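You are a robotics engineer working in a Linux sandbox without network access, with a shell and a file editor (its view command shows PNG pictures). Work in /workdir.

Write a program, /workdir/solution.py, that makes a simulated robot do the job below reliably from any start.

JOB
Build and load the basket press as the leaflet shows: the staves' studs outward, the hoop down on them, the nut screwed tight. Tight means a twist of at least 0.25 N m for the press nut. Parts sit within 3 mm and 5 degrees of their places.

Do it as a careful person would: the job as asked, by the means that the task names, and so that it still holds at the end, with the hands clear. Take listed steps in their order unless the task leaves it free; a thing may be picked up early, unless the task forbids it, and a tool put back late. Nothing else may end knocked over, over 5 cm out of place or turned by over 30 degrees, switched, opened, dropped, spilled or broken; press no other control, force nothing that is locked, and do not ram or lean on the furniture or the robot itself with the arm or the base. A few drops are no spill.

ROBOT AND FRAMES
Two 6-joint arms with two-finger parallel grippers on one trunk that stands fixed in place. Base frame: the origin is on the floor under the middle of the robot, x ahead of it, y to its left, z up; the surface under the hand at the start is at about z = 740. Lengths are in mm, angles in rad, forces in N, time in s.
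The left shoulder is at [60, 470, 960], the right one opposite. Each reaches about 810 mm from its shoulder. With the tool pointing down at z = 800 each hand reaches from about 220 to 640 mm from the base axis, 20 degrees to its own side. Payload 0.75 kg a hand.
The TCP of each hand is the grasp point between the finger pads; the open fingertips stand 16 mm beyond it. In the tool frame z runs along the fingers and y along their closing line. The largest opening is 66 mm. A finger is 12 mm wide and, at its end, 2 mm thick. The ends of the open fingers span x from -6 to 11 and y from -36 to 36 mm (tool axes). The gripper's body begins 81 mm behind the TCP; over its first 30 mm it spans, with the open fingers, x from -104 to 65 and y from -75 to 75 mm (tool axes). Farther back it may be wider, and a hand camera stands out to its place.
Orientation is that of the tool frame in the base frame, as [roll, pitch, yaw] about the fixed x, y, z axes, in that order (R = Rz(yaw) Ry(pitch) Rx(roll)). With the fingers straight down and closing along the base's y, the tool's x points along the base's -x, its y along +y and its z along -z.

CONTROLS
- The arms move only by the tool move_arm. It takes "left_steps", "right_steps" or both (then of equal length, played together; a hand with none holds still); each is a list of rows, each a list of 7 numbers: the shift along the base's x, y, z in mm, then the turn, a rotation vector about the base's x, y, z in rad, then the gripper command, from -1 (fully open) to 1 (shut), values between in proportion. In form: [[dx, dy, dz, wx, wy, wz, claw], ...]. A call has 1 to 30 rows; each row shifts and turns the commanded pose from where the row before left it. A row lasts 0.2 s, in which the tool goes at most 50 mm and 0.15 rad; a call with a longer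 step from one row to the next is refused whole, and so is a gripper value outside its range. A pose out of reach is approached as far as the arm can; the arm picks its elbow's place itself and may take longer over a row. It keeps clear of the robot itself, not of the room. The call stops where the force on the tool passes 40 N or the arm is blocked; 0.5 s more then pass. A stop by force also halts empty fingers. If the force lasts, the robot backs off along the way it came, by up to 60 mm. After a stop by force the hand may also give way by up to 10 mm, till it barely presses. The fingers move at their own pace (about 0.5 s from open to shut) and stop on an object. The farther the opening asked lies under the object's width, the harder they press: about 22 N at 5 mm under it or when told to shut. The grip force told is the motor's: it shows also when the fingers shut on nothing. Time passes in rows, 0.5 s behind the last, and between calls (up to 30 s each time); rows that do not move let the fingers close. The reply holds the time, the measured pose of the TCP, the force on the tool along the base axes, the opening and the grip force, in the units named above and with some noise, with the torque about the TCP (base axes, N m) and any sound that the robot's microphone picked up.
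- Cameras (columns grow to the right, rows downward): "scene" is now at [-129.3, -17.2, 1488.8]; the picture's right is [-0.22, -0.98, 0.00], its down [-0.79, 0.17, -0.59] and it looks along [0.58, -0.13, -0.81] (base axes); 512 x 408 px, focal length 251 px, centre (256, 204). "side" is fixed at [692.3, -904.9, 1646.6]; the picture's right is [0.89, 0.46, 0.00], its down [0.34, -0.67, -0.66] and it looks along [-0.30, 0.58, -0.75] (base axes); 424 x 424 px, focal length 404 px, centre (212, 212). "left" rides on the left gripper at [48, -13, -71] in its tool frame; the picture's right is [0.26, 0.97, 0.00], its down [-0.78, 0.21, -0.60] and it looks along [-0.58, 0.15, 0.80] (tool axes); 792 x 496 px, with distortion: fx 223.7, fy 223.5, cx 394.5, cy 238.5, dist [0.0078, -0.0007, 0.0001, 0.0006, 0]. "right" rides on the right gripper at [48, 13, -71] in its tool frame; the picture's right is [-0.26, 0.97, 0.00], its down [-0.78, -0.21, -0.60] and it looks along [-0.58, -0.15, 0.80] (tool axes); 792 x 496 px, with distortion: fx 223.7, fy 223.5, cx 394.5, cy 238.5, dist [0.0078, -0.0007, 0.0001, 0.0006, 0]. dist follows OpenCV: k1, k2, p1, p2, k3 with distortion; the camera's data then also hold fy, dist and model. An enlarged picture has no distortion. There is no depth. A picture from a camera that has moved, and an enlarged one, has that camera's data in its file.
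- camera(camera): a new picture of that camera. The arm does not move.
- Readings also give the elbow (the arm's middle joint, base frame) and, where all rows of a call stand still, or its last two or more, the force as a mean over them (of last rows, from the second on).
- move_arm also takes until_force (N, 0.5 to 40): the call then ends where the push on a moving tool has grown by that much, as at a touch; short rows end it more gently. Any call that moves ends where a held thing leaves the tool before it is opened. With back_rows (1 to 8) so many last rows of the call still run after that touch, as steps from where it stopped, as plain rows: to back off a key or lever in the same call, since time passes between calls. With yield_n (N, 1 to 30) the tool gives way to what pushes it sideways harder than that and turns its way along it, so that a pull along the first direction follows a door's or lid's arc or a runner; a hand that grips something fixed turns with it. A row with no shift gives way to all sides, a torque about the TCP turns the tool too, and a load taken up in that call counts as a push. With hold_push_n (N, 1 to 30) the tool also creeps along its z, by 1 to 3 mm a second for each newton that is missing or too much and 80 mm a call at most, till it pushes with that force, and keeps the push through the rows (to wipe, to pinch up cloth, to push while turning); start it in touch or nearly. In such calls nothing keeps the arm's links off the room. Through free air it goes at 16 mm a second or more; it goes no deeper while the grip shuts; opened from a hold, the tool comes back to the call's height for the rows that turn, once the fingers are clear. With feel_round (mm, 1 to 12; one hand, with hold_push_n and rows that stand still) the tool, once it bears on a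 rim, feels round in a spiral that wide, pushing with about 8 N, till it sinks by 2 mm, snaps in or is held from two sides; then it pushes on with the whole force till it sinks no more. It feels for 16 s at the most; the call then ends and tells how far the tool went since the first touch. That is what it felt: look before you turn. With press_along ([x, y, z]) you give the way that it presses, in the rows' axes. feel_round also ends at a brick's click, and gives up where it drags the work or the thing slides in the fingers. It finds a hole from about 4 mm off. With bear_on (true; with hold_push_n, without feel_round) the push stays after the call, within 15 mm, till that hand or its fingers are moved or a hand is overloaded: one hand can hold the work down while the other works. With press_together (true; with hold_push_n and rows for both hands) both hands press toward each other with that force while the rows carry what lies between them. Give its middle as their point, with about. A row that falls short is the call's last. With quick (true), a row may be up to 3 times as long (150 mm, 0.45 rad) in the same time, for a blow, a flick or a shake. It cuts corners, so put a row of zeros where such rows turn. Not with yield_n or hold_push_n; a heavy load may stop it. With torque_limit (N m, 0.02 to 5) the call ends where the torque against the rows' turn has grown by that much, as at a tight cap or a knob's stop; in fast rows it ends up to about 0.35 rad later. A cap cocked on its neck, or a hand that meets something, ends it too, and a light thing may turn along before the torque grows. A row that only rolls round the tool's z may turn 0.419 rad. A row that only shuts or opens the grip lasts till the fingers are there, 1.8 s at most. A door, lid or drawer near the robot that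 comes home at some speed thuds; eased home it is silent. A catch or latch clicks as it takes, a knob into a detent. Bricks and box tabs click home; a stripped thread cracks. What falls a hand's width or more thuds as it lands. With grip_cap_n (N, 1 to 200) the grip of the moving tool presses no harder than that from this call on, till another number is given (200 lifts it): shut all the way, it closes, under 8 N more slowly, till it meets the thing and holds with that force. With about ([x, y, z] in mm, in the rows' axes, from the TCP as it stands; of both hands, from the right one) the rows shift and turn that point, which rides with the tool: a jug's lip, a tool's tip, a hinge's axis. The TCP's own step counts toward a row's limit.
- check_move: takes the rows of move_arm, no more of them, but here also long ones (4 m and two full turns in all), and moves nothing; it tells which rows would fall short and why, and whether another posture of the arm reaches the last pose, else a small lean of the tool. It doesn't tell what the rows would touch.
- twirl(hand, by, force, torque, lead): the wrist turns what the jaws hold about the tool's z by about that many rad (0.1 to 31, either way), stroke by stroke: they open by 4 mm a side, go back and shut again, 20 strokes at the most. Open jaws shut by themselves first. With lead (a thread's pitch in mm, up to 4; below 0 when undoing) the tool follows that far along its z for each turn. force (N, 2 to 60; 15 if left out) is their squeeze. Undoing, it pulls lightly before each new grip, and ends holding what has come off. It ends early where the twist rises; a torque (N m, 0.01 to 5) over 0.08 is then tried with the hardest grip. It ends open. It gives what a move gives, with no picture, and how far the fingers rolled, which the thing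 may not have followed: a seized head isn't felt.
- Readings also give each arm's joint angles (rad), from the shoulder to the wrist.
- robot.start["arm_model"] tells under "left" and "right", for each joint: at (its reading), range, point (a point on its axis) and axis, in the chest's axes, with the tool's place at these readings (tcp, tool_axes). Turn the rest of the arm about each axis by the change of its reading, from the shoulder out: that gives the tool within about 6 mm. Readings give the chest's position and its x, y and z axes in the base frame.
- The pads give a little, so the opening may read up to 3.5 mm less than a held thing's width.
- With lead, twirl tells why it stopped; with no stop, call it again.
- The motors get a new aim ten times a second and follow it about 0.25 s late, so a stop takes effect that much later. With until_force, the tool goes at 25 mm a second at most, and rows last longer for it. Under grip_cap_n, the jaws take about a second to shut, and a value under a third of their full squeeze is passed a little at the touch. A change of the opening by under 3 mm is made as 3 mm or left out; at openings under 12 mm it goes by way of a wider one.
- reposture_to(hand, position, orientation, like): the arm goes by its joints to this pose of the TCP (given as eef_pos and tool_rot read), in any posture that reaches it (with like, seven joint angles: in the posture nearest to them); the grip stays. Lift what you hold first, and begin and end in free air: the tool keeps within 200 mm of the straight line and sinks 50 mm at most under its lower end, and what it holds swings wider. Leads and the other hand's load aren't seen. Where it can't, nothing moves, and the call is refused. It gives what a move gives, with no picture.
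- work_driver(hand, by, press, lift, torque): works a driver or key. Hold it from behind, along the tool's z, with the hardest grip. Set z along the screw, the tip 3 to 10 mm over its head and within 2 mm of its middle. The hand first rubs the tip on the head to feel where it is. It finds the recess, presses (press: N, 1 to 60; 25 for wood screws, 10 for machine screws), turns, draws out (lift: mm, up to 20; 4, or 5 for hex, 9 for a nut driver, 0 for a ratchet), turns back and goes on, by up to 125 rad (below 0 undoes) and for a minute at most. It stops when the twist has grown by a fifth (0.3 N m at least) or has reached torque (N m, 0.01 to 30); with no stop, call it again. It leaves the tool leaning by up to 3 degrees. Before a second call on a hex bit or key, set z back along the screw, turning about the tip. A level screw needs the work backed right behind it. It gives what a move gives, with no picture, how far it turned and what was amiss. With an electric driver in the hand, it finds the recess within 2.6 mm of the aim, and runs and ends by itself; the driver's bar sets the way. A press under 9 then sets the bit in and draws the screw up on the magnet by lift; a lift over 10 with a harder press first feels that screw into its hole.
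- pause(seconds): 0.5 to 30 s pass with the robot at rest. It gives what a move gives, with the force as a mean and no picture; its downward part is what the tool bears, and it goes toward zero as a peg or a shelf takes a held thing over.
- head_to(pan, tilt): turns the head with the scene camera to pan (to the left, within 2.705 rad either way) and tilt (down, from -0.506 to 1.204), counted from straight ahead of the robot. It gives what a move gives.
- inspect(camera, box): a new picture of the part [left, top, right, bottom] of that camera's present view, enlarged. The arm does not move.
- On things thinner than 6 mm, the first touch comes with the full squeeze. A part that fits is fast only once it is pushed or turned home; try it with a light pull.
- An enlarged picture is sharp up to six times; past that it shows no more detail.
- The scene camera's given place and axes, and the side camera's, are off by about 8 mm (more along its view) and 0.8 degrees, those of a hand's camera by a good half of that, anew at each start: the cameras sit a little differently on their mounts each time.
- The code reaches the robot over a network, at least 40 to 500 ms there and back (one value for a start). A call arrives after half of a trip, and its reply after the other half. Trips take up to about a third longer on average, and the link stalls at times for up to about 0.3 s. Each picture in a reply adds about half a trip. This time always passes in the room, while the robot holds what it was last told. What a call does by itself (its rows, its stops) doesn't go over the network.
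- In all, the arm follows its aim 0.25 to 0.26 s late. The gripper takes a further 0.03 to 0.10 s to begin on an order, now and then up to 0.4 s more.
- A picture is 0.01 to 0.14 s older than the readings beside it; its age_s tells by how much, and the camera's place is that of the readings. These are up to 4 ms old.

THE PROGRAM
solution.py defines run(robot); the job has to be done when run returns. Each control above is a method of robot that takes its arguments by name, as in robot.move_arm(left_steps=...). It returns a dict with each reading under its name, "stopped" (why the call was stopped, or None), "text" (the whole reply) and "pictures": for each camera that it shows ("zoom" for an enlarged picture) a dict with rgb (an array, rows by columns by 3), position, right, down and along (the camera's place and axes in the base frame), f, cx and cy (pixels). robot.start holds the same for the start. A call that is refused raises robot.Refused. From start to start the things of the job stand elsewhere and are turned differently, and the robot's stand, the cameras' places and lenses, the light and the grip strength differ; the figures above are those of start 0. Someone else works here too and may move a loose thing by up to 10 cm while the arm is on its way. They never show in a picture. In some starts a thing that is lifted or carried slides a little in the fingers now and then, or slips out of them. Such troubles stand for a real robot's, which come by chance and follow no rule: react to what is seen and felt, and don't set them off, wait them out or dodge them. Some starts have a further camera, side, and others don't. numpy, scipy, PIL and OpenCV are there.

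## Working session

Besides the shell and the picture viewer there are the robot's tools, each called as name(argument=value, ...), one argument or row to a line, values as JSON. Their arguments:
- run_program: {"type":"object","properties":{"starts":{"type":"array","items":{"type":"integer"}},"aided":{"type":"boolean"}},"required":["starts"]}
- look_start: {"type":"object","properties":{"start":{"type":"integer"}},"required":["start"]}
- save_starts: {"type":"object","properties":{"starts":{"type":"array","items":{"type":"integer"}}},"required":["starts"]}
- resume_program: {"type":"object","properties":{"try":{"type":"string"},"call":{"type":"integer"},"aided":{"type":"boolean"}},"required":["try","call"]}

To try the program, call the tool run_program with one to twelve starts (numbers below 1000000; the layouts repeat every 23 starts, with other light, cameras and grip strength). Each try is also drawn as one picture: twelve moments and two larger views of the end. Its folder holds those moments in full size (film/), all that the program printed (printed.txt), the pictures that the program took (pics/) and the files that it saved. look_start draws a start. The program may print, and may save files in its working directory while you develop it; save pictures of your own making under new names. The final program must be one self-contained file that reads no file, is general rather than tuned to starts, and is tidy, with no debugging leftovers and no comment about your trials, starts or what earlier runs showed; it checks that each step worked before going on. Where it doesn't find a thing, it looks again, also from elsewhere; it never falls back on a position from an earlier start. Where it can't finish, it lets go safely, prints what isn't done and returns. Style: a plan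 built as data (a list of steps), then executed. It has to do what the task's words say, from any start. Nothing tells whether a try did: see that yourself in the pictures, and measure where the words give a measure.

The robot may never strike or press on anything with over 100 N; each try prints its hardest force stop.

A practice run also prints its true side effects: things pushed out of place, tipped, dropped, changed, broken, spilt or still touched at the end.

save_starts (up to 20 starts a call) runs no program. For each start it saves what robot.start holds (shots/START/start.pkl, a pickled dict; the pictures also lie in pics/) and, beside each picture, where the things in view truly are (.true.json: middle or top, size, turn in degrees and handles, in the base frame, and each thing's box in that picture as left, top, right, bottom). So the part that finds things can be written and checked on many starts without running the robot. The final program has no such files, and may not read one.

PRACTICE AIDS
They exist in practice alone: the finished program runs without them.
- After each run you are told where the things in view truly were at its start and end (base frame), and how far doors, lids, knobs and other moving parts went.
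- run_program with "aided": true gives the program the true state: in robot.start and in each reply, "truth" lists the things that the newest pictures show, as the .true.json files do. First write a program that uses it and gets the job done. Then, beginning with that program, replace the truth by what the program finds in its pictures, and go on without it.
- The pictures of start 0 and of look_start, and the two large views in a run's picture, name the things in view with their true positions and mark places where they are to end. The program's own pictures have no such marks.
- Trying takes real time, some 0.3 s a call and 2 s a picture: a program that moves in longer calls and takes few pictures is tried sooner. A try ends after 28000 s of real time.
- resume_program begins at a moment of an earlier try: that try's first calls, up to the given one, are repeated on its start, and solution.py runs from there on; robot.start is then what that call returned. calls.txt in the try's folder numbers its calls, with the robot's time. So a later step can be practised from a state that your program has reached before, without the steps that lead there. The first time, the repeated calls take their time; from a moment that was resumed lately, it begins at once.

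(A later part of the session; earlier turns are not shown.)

```bash
cd /workdir && cat src/7_plan.py dev/harness.py solution.py; cat dev/rig0.py | head -150
```

```text
# ---------------------------------------------------------------- keeping clear, and choosing grasps

class Thing:
    def __init__(self, kind, where):
        self.kind, self.shape, self.where, self.seat = kind, SHAPES[kind], where, None

    def body(self):
        return self.shape, self.where

    def corners(self):
        return carry(self.where, self.shape.corners)


Load = namedtuple("Load", "thing grasp held")      # held: the part's pose in the tool frame
Move = namedtuple("Move", "cost thing arm grasp goal entry")


def gaps(middles, radii, obstacles, most=40.0):
    """For rows of balls, the least gap to any obstacle (bulk, pose) and to the bench."""
    least = np.minimum(most, (middles[..., 2] - radii).min(1) - BENCH)
    low, high = (middles - radii[:, None]).min(1), (middles + radii[:, None]).max(1)
    for bulk, where in obstacles:
        corners = carry(where, bulk.corners)
        rows = np.flatnonzero(((low < corners.max(0) + most) & (high > corners.min(0) - most)).all(1))
        if len(rows):
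            local = carry(inv(where), middles[rows])
            boxed = np.maximum(bulk.low - local, local - bulk.high).max(2)
            row, ball = np.nonzero(boxed - radii < least[rows, None])
            np.minimum.at(least, rows[row], bulk.distance(local[row, ball]) - radii[ball])
    return least


def clearance(arm, q, opening, obstacles, load=None):
    """How far the hand, forearm and load keep from everything, for rows of readings."""
    middles, radii = arm.balls(q, opening)
    if load:
        points = load.thing.shape.points[::2]
        middles = np.concatenate([middles, carry(arm.tool(q) @ load.held, points)], 1)
        radii = np.r_[radii, np.zeros(len(points))]
    return gaps(middles, radii, obstacles)


def route(arm, goal, opening, obstacles):
    """Readings to pass through on the way to a goal, well above the bench and clear of everything."""
    ends = np.array([arm.q, goal])
    tips = carry(arm.tool(ends), [(0, 0, 110), (0, 0, 0), (0, 70, -90)])
    room = clearance(arm, ends, opening, obstacles, arm.load)
    known = {}

    def free(a, b):
        if (*a, *b) not in known:
            q = np.linspace(a, b, int(np.abs(b - a).max() / 0.02) + 2)
            away = length(carry(arm.tool(q), [(0, 0, 110), (0, 0, 0), (0, 70, -90)])[:, None] - tips).max(2)
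            need = np.minimum(25, (np.minimum(room, 25) - 2 + 0.12 * away).min(1))
            low = np.minimum(BENCH + 135, (tips[:, 1, 2] - 5 + 0.8 * np.maximum(away - 25, 0)).min(1))
            known[(*a, *b)] = ((arm.tool(q)[:, 2, 3] > low).all()
                               and all((clearance(arm, q[k::3], opening, obstacles, arm.load) > need[k::3]).all()
                                       for k in range(min(3, len(q)))))
        return known[(*a, *b)]

    def detours(q):
        tool = arm.tool(q)
        inward = unit((arm.shoulder - tool)[:3, 3] * (1, 1, 0))
        steps = [inward * back + (0, 0, up) for up in (45, 90, 140, 200, 260) for back in (0, 50, 120, 200)]
        found = arm.solve(pose(at=steps) @ tool)
        return [q, *found[within_reach(found) > -0.05]]

    def effort(stops):
        return length(np.diff([arm.q, *stops], axis=0) * (1, 1.5, 1, 0.4, 0.4, 0.1)).sum() + 0.05 * len(stops)

    for middle in ([], [arm.solve(arm.home)]):
        ways = [[q for q in (a, *middle, b) if q is not arm.q and q is not goal] + [goal]
                for a in detours(arm.q) if free(arm.q, a) for b in detours(goal) if free(b, goal)]
        for stops in sorted(ways, key=effort):
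            if all(free(a, b) for a, b in zip([arm.q, *stops], stops)):
                return stops
    raise Trouble(f"the {arm.name} arm finds no free way")


def backed(tool, mm=48):
    return tool @ shift(z=-mm)


def strain(arm, tools):
    """A cost of tool poses from reach and lean alone; infinite if they cannot be used."""
    q, lifted, back = (arm.solve(t) for t in (tools, shift(z=25) @ tools, backed(tools)))
    spare = np.minimum(np.minimum(within_reach(q), within_reach(lifted)), within_reach(back))
    lean = np.arccos(np.clip(-tools[..., 2, 2], -1, 1))
    cost = 0.6 * lean ** 2 + 4 * np.maximum(0.2 - spare, 0)
    return np.where((spare > 0) & (lean < 1.15) & (np.abs(back - q).max(-1) < 0.9), cost, np.inf)


def crowding(arm, tool, grasp, obstacles, least):
    """A cost of how near the open hand comes to other things as it closes in on this pose."""
    q = arm.solve(backed(tool, np.array([0, 12, 28, 48])))
    middles, radii = arm.balls(q, grasp.width + 2 * grasp.gap)
    if (middles[..., 2] - radii).min() < BENCH + 1:
        return np.inf
    gap = gaps(middles + (0, 0, 50), radii, [(bulk, shift(z=50) @ where) for bulk, where in obstacles]).min()
    return 0.08 * max(12 - gap, 0) if gap > least else np.inf


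"""Dev only: cached calibration, truth, logging."""
import sys, pickle, glob, os, time
sys.path[:0]=['/workdir','/workdir/tools']
import numpy as np, cv2
import core
from core import *
np.set_printoptions(precision=2,suppress=True,linewidth=190)
LOGF=None; COUNT=[0]
def say(*a):
    global LOGF
    if LOGF is None: LOGF=open('log.txt','w')
    print(*a,file=LOGF,flush=True)
def six(m): return untwist(m)*[1,1,1,57.3,57.3,57.3]
def key(start): return tuple(np.round(start['pictures']['scene']['position'],0))+(round(start['pictures']['scene']['f']),)
def cached(rig,start):
    for f in sorted(glob.glob('/workdir/runs/*/survey.pkl')):
        d=pickle.load(open(f,'rb'))
        if key(d['start'])==key(start):
            for c in rig.calibration.cameras:
                c.error=d['errors'][c.name]
                if c.name!='scene': c.mount=Arm(c.name,d['start']).mount; c.read(start)
            rig.calibration.marks=d['marks']; return d
def layout_of(start):
    import json
    best=None
    for s in range(23):
        d=pickle.load(open(f'/workdir/shots/{s}/start.pkl','rb'))
        e=np.abs(np.array(d['left_eef_pos'])-start['left_eef_pos']).sum()+np.abs(np.array(d['right_eef_pos'])-start['right_eef_pos']).sum()
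        if best is None or e<best[0]: best=(e,s)
    return best[1]
def true_pose(t):
    n=t['name'].split()[1]; x,y,z=t['centre']
    W=shift(x,y,t['foot_top_z'][0])@turn('z',np.radians(t['yaw']))
    if n=='stave':
        if t['tilt']>45: W=W@turn('z',np.pi/2)@KINDS['stave'].rests[1]@turn('z',0)
        else: W=W@turn('z',np.pi)@shift(0,-2.5,0)
    return n,W
def truth_things(s):
    from truth import truth
    return [Thing(*true_pose(t)) for t in truth(s)]
def overlay(view,bodies,screens=(),col=(0,255,255),img=None):
    if img is None:
        img=view.rgb[...,::-1].astype(float); img=np.clip(img*np.clip(115/np.median(img[...,1]),1,3),0,255).astype(np.uint8).copy()
    for k,(sh,W) in enumerate(bodies):
        for p in sight(view,sh,W,[(s,w,0) for j,(s,w) in enumerate(bodies) if j!=k]+list(screens),3000)[1]:
            cv2.circle(img,tuple((p*16).round().astype(int)),10,col,-1,cv2.LINE_AA,4)
    return img
def save(tag,img):
    COUNT[0]+=1; cv2.imwrite('o%03d_%s.jpg'%(COUNT[0],tag),img,[cv2.IMWRITE_JPEG_QUALITY,90]); return COUNT[0]
import sys
sys.path.insert(0,'/workdir/dev')
from harness import *
def run(robot):
    rig=Rig(robot); cached(rig,robot.start); things=truth_things(layout_of(robot.start)); arm=rig.right
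    P=rig.calibration.marks['press']; KEEP=[]
    def obstacles(without=()):
        return [(t.shape.bulk,t.where) for t in things if t not in without]+[(SHAPES[m].bulk,W) for m,W in rig.calibration.marks.items()]+[(DECK,SAME)]
    def travel(tool,opening,without=()):
        t0=time.time(); st=route(arm,arm.solve(tool),opening,obstacles(without)); say('route',len(st),round(time.time()-t0,2))
        rig.sweep(arm,st,opening)
    def keep(tag,v,**k): KEEP.append(dict(tag=tag,rgb=v.rgb,f=v.f,centre=v.centre,camera=v.camera,tool=arm.tool(),width=arm.width,**k))
    rig.sweep(rig.left,[rig.left.solve(rig.left.home)]); rig.sweep(arm,[arm.solve(arm.home)])
    travel(shift(520,-200,1000)@DOWN,66)
    for pts in([(630,-250,770),(620,-150,830)],[(690,-90,840),(700,10,900)]):
        v=rig.look(arm,np.array(pts),10); save('leaf',overlay(v,[]))
    order=[(232,-226,2),(468,-326,4),(524,-269,3),(520,-189,5)]
    for x,y,k in order:
        th=min(things,key=lambda t:length(t.where[:2,3]-(x,y))); seat=P@KINDS['stave'].seats[k]
        G=[g for g in KINDS['stave'].grasps if g.width==10 and g.pose[1,1]>0]
        c=[strain(arm,th.where@g.pose)+strain(arm,seat@g.pose)+crowding(arm,th.where@g.pose,g,obstacles([th]),2) for g in G]
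        g=G[np.argmin(c)]; say('==',k,np.array(c))
        travel(backed(th.where@g.pose),40)
        v=rig.look(arm,th.corners()); fr=th.where@shift(z=52)
        f=hunt(v,[th.body()],fr,(5,5,1,.005,.005,.05)); say('locate',round(f.share,2),f.count,six(inv(fr)@f.motion@fr))
        th.where=f.motion@th.where; save('loc',overlay(v,[th.body()])); keep('loc',v,W=th.where)
        tool=th.where@g.pose
        rig.glide(arm,backed(tool,20),opening=24); say('pre',six(inv(backed(tool,20))@arm.tool()))
        say(rig.settle(arm,tool,PAD,1.2,1.5),'at',six(inv(tool)@arm.tool()))
        rig.grip(arm,0); say('closed',arm.width,six(inv(tool)@arm.tool()))
        arm.load=Load(th,g,inv(g.pose)); held=inv(arm.tool())@th.where; say('expected',six(g.pose@held))
        rig.glide(arm,shift(z=30)@tool); say('lifted',arm.width,arm.force)
        def inhand(v):
            W=arm.tool()@arm.load.held; fr=arm.tool()@shift(*PAD)
            f=align([v],[(th.shape,W)],fr,(2.5,1,2.5,.02,.04,.03),spans=(16,8,4))
            arm.load=Load(th,g,inv(arm.tool())@f.motion@W); say('inhand',round(f.share,2),f.count,six(g.pose@arm.load.held),np.sqrt(np.diag(f.covariance))*[1,1,1,57,57,57])
            return f.motion@W
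        v=rig.look(arm,carry(arm.tool()@arm.load.held,th.shape.corners),8); W=inhand(v); save('held',overlay(v,[(th.shape,W)])); keep('held',v,W=W)
        v=rig.look(rig.scene,carry(W,th.shape.corners),15); save('side',overlay(v,[(th.shape,W)])); keep('scene',v,W=W)
        travel(seat@shift(0,0,40)@inv(arm.load.held),0,[th])
        fix=SAME
        def both():
            W=arm.tool()@arm.load.held
            v=rig.look(arm,carry(W,th.shape.corners),22); W=inhand(v)
            others=[t.body() for t in things if t.seat is not None]
            f=align([v],[(SHAPES['press'],P)]+others,seat@shift(z=16),(1.5,1.5,1.5,.004,.004,.004),[(th.shape,W,1.5)])
            say('press',round(f.share,2),f.count,six(inv(seat@shift(z=16))@f.motion@seat@shift(z=16)),'foot',six(inv(f.motion@seat)@W))
            save('both',overlay(v,[(th.shape,W),(SHAPES['press'],f.motion@P)])); keep('both',v,W=W,P=f.motion@P)
            return f.motion
        fix=both()
        foot=lambda: six(inv(fix@seat)@arm.tool()@arm.load.held)
        goal=lambda z: fix@seat@shift(z=z)@inv(arm.load.held)
        rig.glide(arm,goal(21),step=5); say('21',foot(),arm.force)
        for i in range(4):
            if length(foot()[:2])<.7: break
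            rig.glide(arm,goal(21),step=5); say('21',foot(),arm.force)
        fix=both()
        for z in(11,4,-2):
            s=rig.glide(arm,goal(z),step=3,free=False); say(z,s,foot(),arm.force)
            if foot()[2]>z+3.5: break
        fix=both()
        rig.grip(arm,20); say('open',foot())
        th.where=seat; th.seat=k; arm.load=None
        rig.glide(arm,backed(arm.tool(),40))
        v=rig.look(rig.scene,carry(P,SHAPES['press'].corners),0); save('end',overlay(v,[]))
    pickle.dump(KEEP,open('keep.pkl','wb'))
class Rig:
    def __init__(self, robot):
        self.robot = robot
        self.scene = Camera("scene", robot.start)
        self.arms = {name: Arm(name, robot.start) for name in ("right", "left")}
        self.calibration = Calibration([self.scene, *self.arms.values()])

    def play(self, arm, route, opening=None, **options):
        arm.opening = arm.opening if opening is None else opening
        tools = arm.chain(np.array([arm.aim, *route]))[2]
        rows = np.c_[np.diff(tools[:, :3, 3], axis=0), untwist(tools[1:] @ inv(tools[:-1]))[:, 3:],
                     np.full(len(route), 1 - 2 * arm.opening / WIDEST)]
        for first in range(0, len(rows), 30):
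            reply = self.robot.move_arm(**{arm.name + "_steps": rows[first:first + 30].tolist()}, **options)
            arm.read(reply)
            if reply["stopped"]:
                print('stopped', reply['stopped']); arm.aim = arm.q
                return reply
        arm.aim = route[-1]
        return reply

    def go(self, arm, q, opening=None):
        tools = arm.chain(np.linspace(arm.aim, q, 9))[2]
        steps = untwist(inv(tools[:-1]) @ tools[1:])
        count = int(8 * max(length(steps[:, :3]).max() / 35, length(steps[:, 3:]).max() / 0.13)) + 1
        return self.play(arm, [*np.linspace(arm.aim, q, count + 1)[1:], q], opening)

    def shoot(self, camera, low, high):
        middle, zoom = (low + high) / 2, min(6, (camera.size / np.maximum(high - low, 1)).min())
        half = camera.size / zoom / 2
        middle = np.clip(middle, half, camera.size - half)
        box = np.r_[middle - half, middle + half].round().astype(int)
        picture = self.robot.inspect(camera=camera.name, box=box.tolist())["pictures"]["zoom"]
        told = camera_pose(picture)
        screens = [(DECK, np.eye(4), 3)]
        for arm in self.arms.values():
            screens += arm.screens(1.5)[:2] if arm is camera else arm.screens(8)
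        view = View(picture["rgb"], picture["f"], (picture["cx"] - 0.5, picture["cy"] - 0.5),
                    camera.place(told, camera.error), screens)
        view.told = told; view.box = box; view.name = camera.name
        view.q = {a.name: (a.q, a.width) for a in self.arms.values()}
        return view

    def panorama(self):
        camera = self.scene
        low, high = camera.box(cuboid(170, 800, -850, 520, BENCH, BENCH + 110), 0)
        tile = camera.size / 4
        counts = np.ceil((high - low) / tile).astype(int)
        low = np.clip((low + high - counts * tile) / 2, 0, camera.size - counts * tile).round()
        rows = [[self.shoot(camera, low + tile * (i, j), low + tile * (i + 1, j + 1)) for i in range(counts[0])]
                for j in range(counts[1])]
        first = rows[0][0]
        print([(v.f, v.centre.tolist()) for r in rows for v in r])
        view = View(np.vstack([np.hstack([v.rgb for v in row]) for row in rows]), first.f, first.centre, first.camera, first.screens)
        view.told, view.name, view.q = first.told, first.name, first.q
        return view

    def viewpoints(self, arm, marks, count):
        rng = np.random.default_rng(2)
        n = 4000
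        target = np.array(marks)[rng.integers(len(marks), size=n)]
        tools = (turn("z", rng.uniform(-PI, PI, n)) @ turn("y", rng.uniform(0, 0.8, n))
                 @ turn("z", rng.uniform(-PI, PI, n)) @ DOWN)
        lens = tools @ arm.lens()
        aim = lens[:, :3, :3] @ unit(np.array([0, -0.62, 1]))
        tools[:, :3, 3] = target - aim * rng.uniform(260, 430, (n, 1)) - lens[:, :3, 3]
        q = arm.solve(tools)
        hand = carry(tools, np.vstack([PALM.corners, [(0, 0, 16), (65, 0, -70)]]))
        q = q[(within_reach(q) > 0.1) & (hand[..., 2].min(1) > BENCH + SPINDLE + 50) & (hand[..., 0].max(1) < 600)
              & (hand[..., 0].min(1) > 130) & (aim[:, 2] < -0.6) & ((hand[..., 1] * arm.side).min(1) > -330 + 130 * arm.side * -1 * 0)]
        chosen = [q[np.argmin(length(q - arm.q))]]
        while len(chosen) < count:
            chosen.append(q[np.argmax(length((q[:, None] - chosen) * (3, 2, 2, 1.5, 1.5, 0.6)).min(1))])
        return [chosen[0]] + sorted(chosen[1:], key=lambda q: q[5])
```

```bash
cd /workdir && cat src/1_geo.py src/2_parts.py tools/truth.py tools/build.sh; ls runs/010_start0 runs/011_start0 | head -80
```

```text
"""Build and load the basket press with two arms, guided by edge models of its parts."""
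from collections import namedtuple

import cv2
import numpy as np
from scipy.optimize import least_squares
from scipy.spatial import ConvexHull
from scipy.spatial.transform import Rotation

cv2.setNumThreads(1)
PI = np.pi


# ---------------------------------------------------------------- poses (4 x 4, mm and rad)

def pose(rot=np.eye(3), at=(0, 0, 0)):
    rot, at = np.asarray(rot), np.asarray(at)
    m = np.zeros(np.broadcast_shapes(rot.shape[:-2], at.shape[:-1]) + (4, 4))
    m[..., :3, :3], m[..., :3, 3], m[..., 3, 3] = rot, at, 1
    return m


def shift(x=0.0, y=0.0, z=0.0):
    return pose(at=np.stack(np.broadcast_arrays(x, y, z), -1))


def turn(axis, angle):
    i, j = {"x": (1, 2), "y": (2, 0), "z": (0, 1)}[axis]
    m = np.zeros(np.shape(angle) + (4, 4)) + np.eye(4)
    m[..., i, i] = m[..., j, j] = np.cos(angle)
    m[..., j, i], m[..., i, j] = np.sin(angle), -np.sin(angle)
    return m


def inv(m):
    back = np.swapaxes(m[..., :3, :3], -1, -2)
    return pose(back, -(back @ m[..., :3, 3:])[..., 0])


def carry(m, points):
    moved = np.asarray(points, float) @ np.swapaxes(m[..., :3, :3], -1, -2)
    return moved + (m[:3, 3] if m.ndim == 2 else m[..., None, :3, 3])


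def twist(six):
    """The pose that shifts by the first three numbers and turns by the last three."""
    six = np.array(six, float)
    return pose(Rotation.from_rotvec(six[..., 3:]).as_matrix(), six[..., :3])


def untwist(m):
    return np.concatenate([m[..., :3, 3], Rotation.from_matrix(m[..., :3, :3]).as_rotvec()], -1)


def length(v):
    return np.linalg.norm(v, axis=-1)


def unit(v):
    return v / np.maximum(length(v), 1e-9)[..., None]


# ---------------------------------------------------------------- solid models

def prism(outline, *heights):
    return np.array([(x, y, z) for x, y in outline for z in heights], float)


def cuboid(x0, x1, y0, y1, z0, z1):
    return prism([(x0, y0), (x1, y0), (x1, y1), (x0, y1)], z0, z1)


def lathe(*profile, sides=24):
    """The convex solid through circles of the given (radius, height)."""
    a = (np.arange(sides) + 0.5) * 2 * PI / sides
    return np.vstack([prism(r * np.c_[np.cos(a), np.sin(a)], z) for r, z in profile])


def around(solid, count):
    return [carry(turn("z", 2 * PI * k / count), solid) for k in range(count)]


def ring(*profile, sides):
    """A many-sided ring with a convex section of (apothem, height) points."""
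    return around([(r, s * r * np.tan(PI / sides), z) for r, z in profile for s in (-1, 1)], sides)


def wall(inner, outer, z0, z1, sides):
    return ring((inner, z0), (outer, z0), (outer, z1), (inner, z1), sides=sides)


def mirrored(solid):
    return [np.array(solid, float), np.array(solid) * (-1.0, 1, 1)]


class Bulk:
    """A union of convex solids."""

    def __init__(self, solids):
        self.solids = list(solids)
        planes = [np.unique(ConvexHull(solid).equations.round(6), axis=0) for solid in self.solids]
        self.planes = np.vstack(planes)
        self.first = np.cumsum([0] + [len(p) for p in planes[:-1]])
        self.corners = np.vstack(self.solids)
        self.low, self.high = self.corners.min(0), self.corners.max(0)
        self.middle = (self.low + self.high) / 2
        self.radius = length(self.corners - self.middle).max()

    def distance(self, points):
        """A lower bound of each point's distance, negative inside."""
        heights = self.planes[:, :3] @ points.T + self.planes[:, 3:]
        return np.maximum.reduceat(heights, self.first).min(0) if len(points) else np.zeros(0)

    def hides(self, eye, points, grow=-0.15):
        """Which of the points this bulk, grown by some mm, hides from the eye."""
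        rays = points - eye
        near = length(np.cross(rays, self.middle - eye)) < (self.radius + 5) * length(rays)
        hidden = np.zeros(len(points), bool)
        if near.any():
            height = (self.planes[:, :3] @ eye + self.planes[:, 3] - grow)[:, None]
            slope = self.planes[:, :3] @ rays[near].T + 1e-12
            cut = -height / slope
            enter = np.maximum.reduceat(np.where(slope < 0, cut, 0), self.first)
            leave = np.minimum.reduceat(np.where(slope > 0, cut, 1), self.first)
            hidden[near] = (enter < np.minimum(leave, 1)).any(0)
        return hidden


class Shape(Bulk):
    """A bulk with points along the edges that a camera can see, and a plainer bulk to keep clear of."""

    def __init__(self, solids, step=2.0, plain=None):
        super().__init__(solids)
        self.bulk = Bulk(plain) if plain else self
        rows = []
        for solid in self.solids:
            hull = ConvexHull(solid)
            for i, k in np.ndindex(hull.neighbors.shape):
                j = hull.neighbors[i, k]
                n1, n2 = hull.equations[[i, j], :3]
                if j > i and n1 @ n2 < 0.9999:
                    a, b = solid[np.delete(hull.simplices[i], k)]
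                    count = max(1, round(length(b - a) / step))
                    rows += [(a + (b - a) * (s + 0.5) / count, unit(b - a), n1, n2) for s in range(count)]
        points, along, n1, n2 = np.array(rows).transpose(1, 0, 2)
        filled = np.mean([self.distance(points + 0.3 * (np.cos(a) * n1 + np.sin(a) * np.cross(along, n1))) < 0
                          for a in (np.arange(72) + 0.5) * PI / 36], axis=0)
        crease = np.abs(filled - 0.5) > 0.06
        keep = (filled < 0.9) & (crease | ((filled < 0.49) & ((n1 * n2).sum(1) > 0.8)))
        self.points, self.along, self.n1, self.n2, self.crease = (a[keep] for a in (points, along, n1, n2, crease))

    def edges(self, eye):
        """The numbers of the edge points that are in sight of the eye."""
        rays = eye - self.points
        outline = (self.n1 * rays).sum(1) * (self.n2 * rays).sum(1) < 0
        index = np.flatnonzero(self.crease | outline)
        return index[~self.hides(eye, self.points[index])]


# ---------------------------------------------------------------- the things of the job

BENCH = 740.0                             # the bench top, in the base frame
FLOOR, RING, SPINDLE = 50.0, 66.0, 188.5  # the press's floor, its ring of slots, its spindle's tip


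def press_shape():
    gusset = prism([(51.6, 18.4), (62.3, 18.4), (62.3, 25.8), (51.6, 21.37)], FLOOR, RING)
    gusset = np.vstack([gusset, carry(turn("z", PI / 4), gusset * (1, -1, 1))])
    feet = around(cuboid(80.5, 117.3, -11.9, 11.9, 0, 6.5), 3)
    return Shape(wall(48.7, 51.6, FLOOR, RING, 8) + wall(62.3, 66.8, FLOOR, RING, 8) + around(gusset, 8)
                 + ring((86.8, FLOOR), (93.2, FLOOR), (95.8, 64), (90.5, 64), sides=40) + feet
                 + [lathe((93.48, FLOOR), (60, 38), sides=40), cuboid(-5.6, 5.6, -48.7, 48.7, FLOOR, 61.5),
                    lathe((6.95, FLOOR), (6.95, 98.7)), lathe((7.1, 98.7), (7.1, SPINDLE - 2), (5.1, SPINDLE))],
                 3, feet + [lathe((60, 0), (97, 45), (97, RING), sides=16), cuboid(-118, -90, -7, 7, 38, 56),
                            lathe((7.3, RING), (7.3, SPINDLE), sides=12)])


def rack_shape():
    xs = [-115] + [55 * k + s for k in (-1.5, -0.5, 0.5, 1.5) for s in (-19, 19)] + [115]
    bars = [cuboid(-115, 115, a, b, 0, 23.7) for a, b in ((-55, -36), (-24, 24), (36, 55))]
    posts = [cuboid(a, b, y - 6, y + 6, 0, 23.7) for a, b in zip(xs[::2], xs[1::2]) for y in (-30, 30)]
    return Shape(bars + posts, 3, [cuboid(-115, 115, -55, 55, 0, 24)])


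SHAPES = {
    "press": press_shape(),
    "rack": rack_shape(),
    "parcel": Shape([np.vstack(mirrored(prism([(45.5, -18), (45.5, -7.5), (19.6, 18.4)], 0.4, 79)))]),
    "stave": Shape([np.vstack(mirrored([(17.85, y, z) for y, z in
                                        ((-4.9, 0), (4.9, 0), (4.9, 98.5), (2, 104), (-4.9, 104))])),
                    cuboid(-6.8, 6.8, 4.9, 9.8, 67.7, 73.6)]),
    "hoop": Shape(wall(63, 66.1, 0, 15.6, 8) + mirrored(cuboid(66.1, 91.8, -3, 3, 0, 15.6)), 3),
    "board": Shape(mirrored(prism([(8.4, -24.9), (50.4, -24.9), (50.4, -4.8), (20.8, 24.8), (8.4, 24.8)], 0, 11.8))
                   + [cuboid(-8.4, 8.4, -17.3, 24.8, 0, 11.8), cuboid(-6.7, 6.7, -9.4, 18, 11.8, 26.3)]),
    "block": Shape([cuboid(-12.9, 12.9, -33.8, 33.8, 0, 25.6)]),
    "nut": Shape([lathe((28.1, 0), (28.1, 3.7), sides=32), lathe((13.1, 3.7), (13.1, 24))]
                 + wall(7.1, 13, 24, 25.9, 24) + mirrored(cuboid(11.2, 29.5, -2.9, 2.9, 10.4, 30.8))),
}


DOWN = turn("y", PI)                      # the tool with its fingers straight down
PAD = np.array([4.0, 0.0, 9.0])           # the middle of the finger pads, in the tool frame

Grasp = namedtuple("Grasp", "pose width gap cost")
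Kind = namedtuple("Kind", "grasps seats twins rests entries")


def pinches(point, heading, width, gap, leans, cost=0.0):
    """Grasps with the pads at a point of a part: both ways round, leaning about the closing line."""
    return [Grasp(shift(*point) @ turn("z", heading + flip) @ DOWN @ turn("y", np.radians(lean)) @ shift(*-PAD),
                  width, gap, cost) for flip in (0, PI) for lean in leans]


def about(z, motion):
    return shift(z=z) @ motion @ shift(z=-z)


LEANS = range(-60, 61, 15)
SAME, HALF_TURN = np.eye(4), turn("z", PI)

# grasps: in the part's frame. seats: its places in the press's frame. twins: motions that leave it alike.
# rests: how it can lie on the bench. entries: where it may hover before it goes in, from its seat.
KINDS = {
    "parcel": Kind(
        [g for x in (-15, 0, 15) for g in pinches((x, 0, 70), 0, 37, 5, LEANS, 0.3 * (x != 0))],
        [turn("z", side * PI / 2) @ shift(0, 27.5, FLOOR) for side in (1, -1)],
        [SAME, about(39.7, turn("y", PI))], [SAME], [(0, 16, 34), (0, 6, 100)]),
    "stave": Kind(
        pinches((0, 0, 92), 0, 10, 7, LEANS) + pinches((0, 0, 91), PI / 2, 36, 5, range(-75, 76, 15), 1.0)
        + [g for y in (-4, 4) for g in pinches((0, y, 88), PI / 2, 36, 5, (-135, -120, -105, -90, -60, -45, 45, 60,
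                                                                              90, 105, 120, 135), 1.5)],
        [turn("z", k * PI / 4) @ shift(0, 57, FLOOR) for k in range(8)],
        [SAME], [SAME, shift(0, 52, 4.9) @ turn("x", PI / 2), shift(0, -52, 4.9) @ turn("x", 0.072 - PI / 2)],
        [(0, 18, 36), (0, 0, 40), (0, 0, 120)]),
    "hoop": Kind(
        [g for x in (-77, 77) for g in pinches((x, 0, 9.5), 0, 6, 6, LEANS)],
        [turn("z", PI / 2) @ shift(z=FLOOR + 74)],
        [SAME, HALF_TURN], [SAME], [(0, 0, 50), (0, 0, 80)]),
    "board": Kind(
        pinches((0, 6, 22), PI / 2, 13.4, 6, LEANS),
        [turn("z", side * PI / 2) @ shift(0, 25.5, FLOOR + 80) for side in (1, -1)],
        [SAME], [SAME], [(0, 14, 42), (0, 0, 75)]),
    "block": Kind(
        [g for y in (-21, 21) for g in pinches((0, y, 24.5), PI / 2, 26, 3, LEANS)]
        + pinches((0, 0, 16), PI / 2, 26, 6, LEANS),
        [shift(0, side * 21.5, FLOOR + 92) @ turn("z", PI / 2) for side in (1, -1)],
        [SAME, HALF_TURN], [SAME], [(0, 0, 62)]),
    "nut": Kind(
        pinches((0, 0, 16), 0, 26, 6, LEANS),
        [shift(z=SPINDLE - 2)],
        [turn("z", k * PI / 6) for k in range(12)], [SAME], [(0, 0, 22)]),
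}


import json,glob,sys
def truth(s):
    T={}
    for f in glob.glob(f'/workdir/shots/{s}/pics/*.true.json'):
        for t in json.load(open(f))['things']:
            T[(t['name'],tuple(t['centre']))]=t
    return [T[k] for k in sorted(T)]
if __name__=='__main__':
    import pickle
    for s in range(23):
        T=truth(s)
        d=pickle.load(open(f'/workdir/shots/{s}/start.pkl','rb'))
        print(s,len(T),'chest',d['chest position'],'L',d['left_eef_pos'],'R',d['right_eef_pos'], list(d['pictures']), d['pictures']['left']['f'],d['pictures']['left']['rgb'].shape, d['pictures']['scene']['f'])
        print('   ',' '.join(f"{t['name'].split()[1][:3]}({t['centre'][0]:.0f},{t['centre'][1]:.0f},{t['yaw']:.0f})" for t in T), set(t['foot_top_z'][0] for t in T), set((t['name'][-3:],tuple(t['size'])) for t in T) if s<3 else '', set(t['tilt'] for t in T))
#!/bin/bash
cd /workdir && cat src/[0-9]*.py > core.py
runs/010_start0:
calls.txt
film
film.png
pics
printed.txt
solution.py
survey.pkl

runs/011_start0:
calls.txt
film
film.png
keep.pkl
log.txt
o001_leaf.jpg
o002_leaf.jpg
o003_loc.jpg
o004_held.jpg
o005_side.jpg
o006_both.jpg
o007_both.jpg
o008_both.jpg
o009_end.jpg
o010_loc.jpg
o011_held.jpg
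o012_side.jpg
o013_both.jpg
o014_both.jpg
o015_both.jpg
o016_end.jpg
o017_loc.jpg
o018_held.jpg
o019_side.jpg
o020_both.jpg
o021_both.jpg
o022_both.jpg
o023_end.jpg
o024_loc.jpg
o025_held.jpg
o026_side.jpg
o027_both.jpg
o028_both.jpg
o029_both.jpg
o030_end.jpg
pics
printed.txt
solution.py
```

View /workdir/runs/011_start0/o001_leaf.jpg

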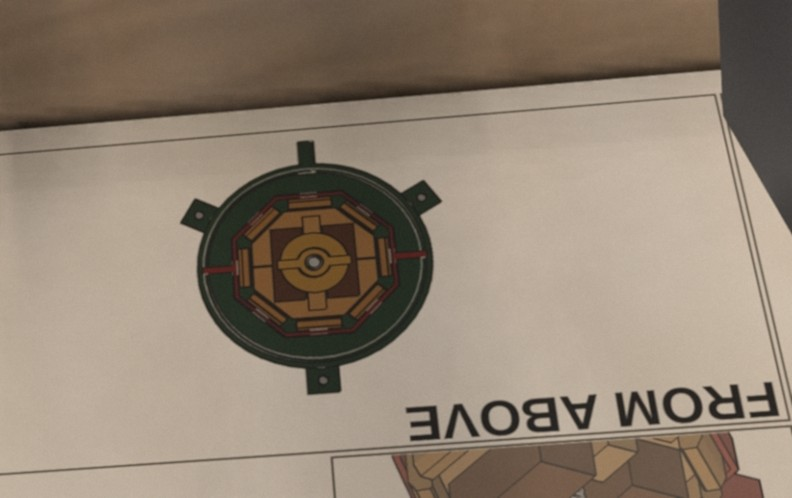

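View /workdir/start0/pics/000_scene.png

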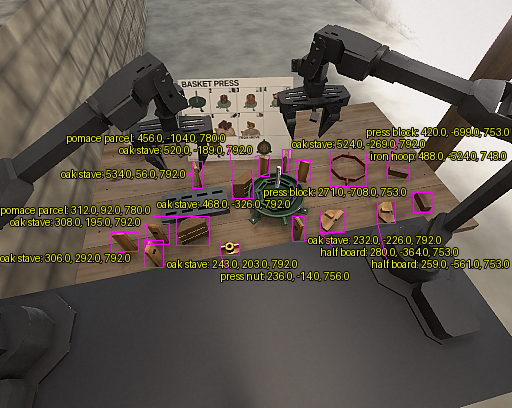

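```bash
cd /workdir && python3 -c "
import cv2,numpy as np
a=cv2.imread('runs/011_start0/o001_leaf.jpg')[180:345,215:415]
a=np.clip(a*1.8,0,255).astype(np.uint8)
cv2.imwrite('/tmp/a.png',cv2.resize(a,None,fx=6,fy=6,interpolation=cv2.INTER_CUBIC))"; ls runs/011_start0/pics | head -5; cat runs/010_start0/solution.py; cat start0/pics/000_scene.json | head -c 600; python3 -c "
import json
d=json.load(open('/workdir/shots/0/pics/'+[f for f in __import__('os').listdir('/workdir/shots/0/pics') if 'scene.true' in f][0]))
print({k:(v if k!='things' else v[:2]) for k,v in d.items()})"
```

```text
000_left.json
000_left.png
000_right.json
000_right.png
000_scene.json
import sys, pickle, time
sys.path.insert(0,'/workdir')
from core import *
exec(open('/workdir/dev/rig0.py').read())
np.set_printoptions(precision=2,suppress=True,linewidth=170)
def run(robot):
    t0=time.time()
    rig=Rig(robot); cal=rig.calibration; LOG=[]
    def log(tag,v): LOG.append(dict(tag=tag,name=v.name,rgb=v.rgb,f=v.f,centre=v.centre,told=v.told,q=v.q))
    park={'left':shift(260,400,1120)@DOWN,'right':shift(260,-520,1120)@DOWN}
    for n,a in rig.arms.items(): rig.go(a,a.solve(park[n]))
    v=rig.panorama(); log('pan',v)
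    g=cv2.blur(v.colour,(5,5)); base=np.median(g.reshape(-1,3),0)
    gy,gx=np.mgrid[:v.size[1],:v.size[0]]; G=v.ground(np.dstack([gx,gy]),BENCH+58)
    ok=(G[...,0]>250)&(G[...,0]<620)&(np.abs(G[...,1])<420)
    m=cv2.blur(((g[...,2]-base[2]>.2)&ok).astype(np.float32),(111,91)); p=np.unravel_index(np.argmax(cv2.GaussianBlur(m,(0,0),15)),m.shape)
    c=G[p]; best=None
    for yaw in(-.12,0,.12):
        W=shift(c[0],c[1],BENCH)@turn('z',yaw); f=hunt(v,[(SHAPES['press'],W)],W,(12,12,.01,1e-4,1e-4,.06),tries=2)
        if best is None or f.share>best[0]: best=(f.share,f.motion@W)
    flat=lambda W:shift(W[0,3],W[1,3],BENCH)@turn('z',np.arctan2(W[1,0],W[0,0]))
    cal.marks['press']=flat(best[1]); W=cal.marks['press']@shift(50,280)@turn('z',PI/2)
    f=hunt(v,[(SHAPES['rack'],W)],W,(12,12,.01,1e-4,1e-4,.04)); cal.marks['rack']=flat(f.motion@W); print('first',best[0],f.share)
    def sighting(cam,v,mark,spread):
        W=cal.marks[mark]; f=hunt(v,[(SHAPES[mark],W)],W,spread)
        print(cam.name,mark,round(f.share,2),f.count,untwist(inv(W)@f.motion@W)*[1,1,1,57,57,57],np.sqrt(np.diag(f.covariance))*[1,1,1,57,57,57])
        if f.share>.35 and f.count>100: cal.add(cam,v.told,v,mark,f)
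    for mark in cal.marks:
        v=rig.shoot(rig.scene,*rig.scene.box(carry(cal.marks[mark],SHAPES[mark].corners),10)); log(mark,v)
        sighting(rig.scene,v,mark,(8,8,8,.02,.02,.02))
    cal.adjust()
    for n,a in rig.arms.items():
        marks=['press','rack']
        cs=[carry(cal.marks[m],(0,0,60 if m=='press' else 20)) for m in marks]
        for k,q in enumerate(rig.viewpoints(a,cs[:1]*2+cs[1:] if n=='right' else cs,10 if n=='right' else 8)):
            rig.go(a,q)
            cam=a.place(a.told,a.error)
            mark=marks[np.argmax([unit(carry(inv(cam),c))@unit(np.array([0,-.62,1])) for c in cs])]
            v=rig.shoot(a,*a.box(carry(cal.marks[mark],SHAPES[mark].corners),25 if k<2 else 8)); log(mark,v)
            sighting(a,v,mark,(15,15,12,.05,.05,.05)); cal.adjust()
        ys=(-560,-200) if n=='right' else (230,-20)
        for y in ys:
            rig.go(a,a.solve(shift(370 if y!=-20 else 330,y,1110)@turn('z',0.27*a.side)@DOWN))
            for i in(0,1):
                v=rig.shoot(a,np.array([396*i,0.]),np.array([396*i+396,248.])); log('over',v)
        rig.go(a,a.solve(park[n]))
    print('res',cal.residual.std(0),np.abs(cal.residual).max(1))
    for c in cal.cameras: print(c.name,c.error/np.where(c.spread>1,1,.01745))
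    for m,W in cal.marks.items(): print(m,untwist(W))
    print('press dist',length(cal.marks['press'][:2,3]-rig.arms['right'].shoulder[:2,3]-rig.arms['right'].error[:2]),time.time()-t0)
    pickle.dump(dict(log=LOG,start=robot.start,errors={c.name:c.error for c in cal.cameras},marks=cal.marks,
        sightings=[(s.camera.name,*s[1:]) for s in cal.sightings]),open('survey.pkl','wb'))
{"position": [-129.3, -17.2, 1488.8], "right": [-0.2152, -0.9766, 0.0], "down": [-0.7872, 0.1735, -0.5918], "along": [0.5779, -0.1274, -0.8061], "f": 251.2, "cx": 256.0, "cy": 204.0, "age_s": 0.041}{'time_s': 0.0, 'things': [{'name': 'oak stave', 'centre': [308.0, 195.0, 792.0], 'size': [36.0, 15.0, 104.0], 'yaw': -113.0, 'tilt': 0, 'foot_top_z': [740.0, 844.0], 'box': [147, 223, 169, 244]}, {'name': 'oak stave', 'centre': [306.0, 292.0, 792.0], 'size': [36.0, 15.0, 104.0], 'yaw': 86.0, 'tilt': 0, 'foot_top_z': [740.0, 844.0], 'box': [111, 232, 138, 251]}]}
```

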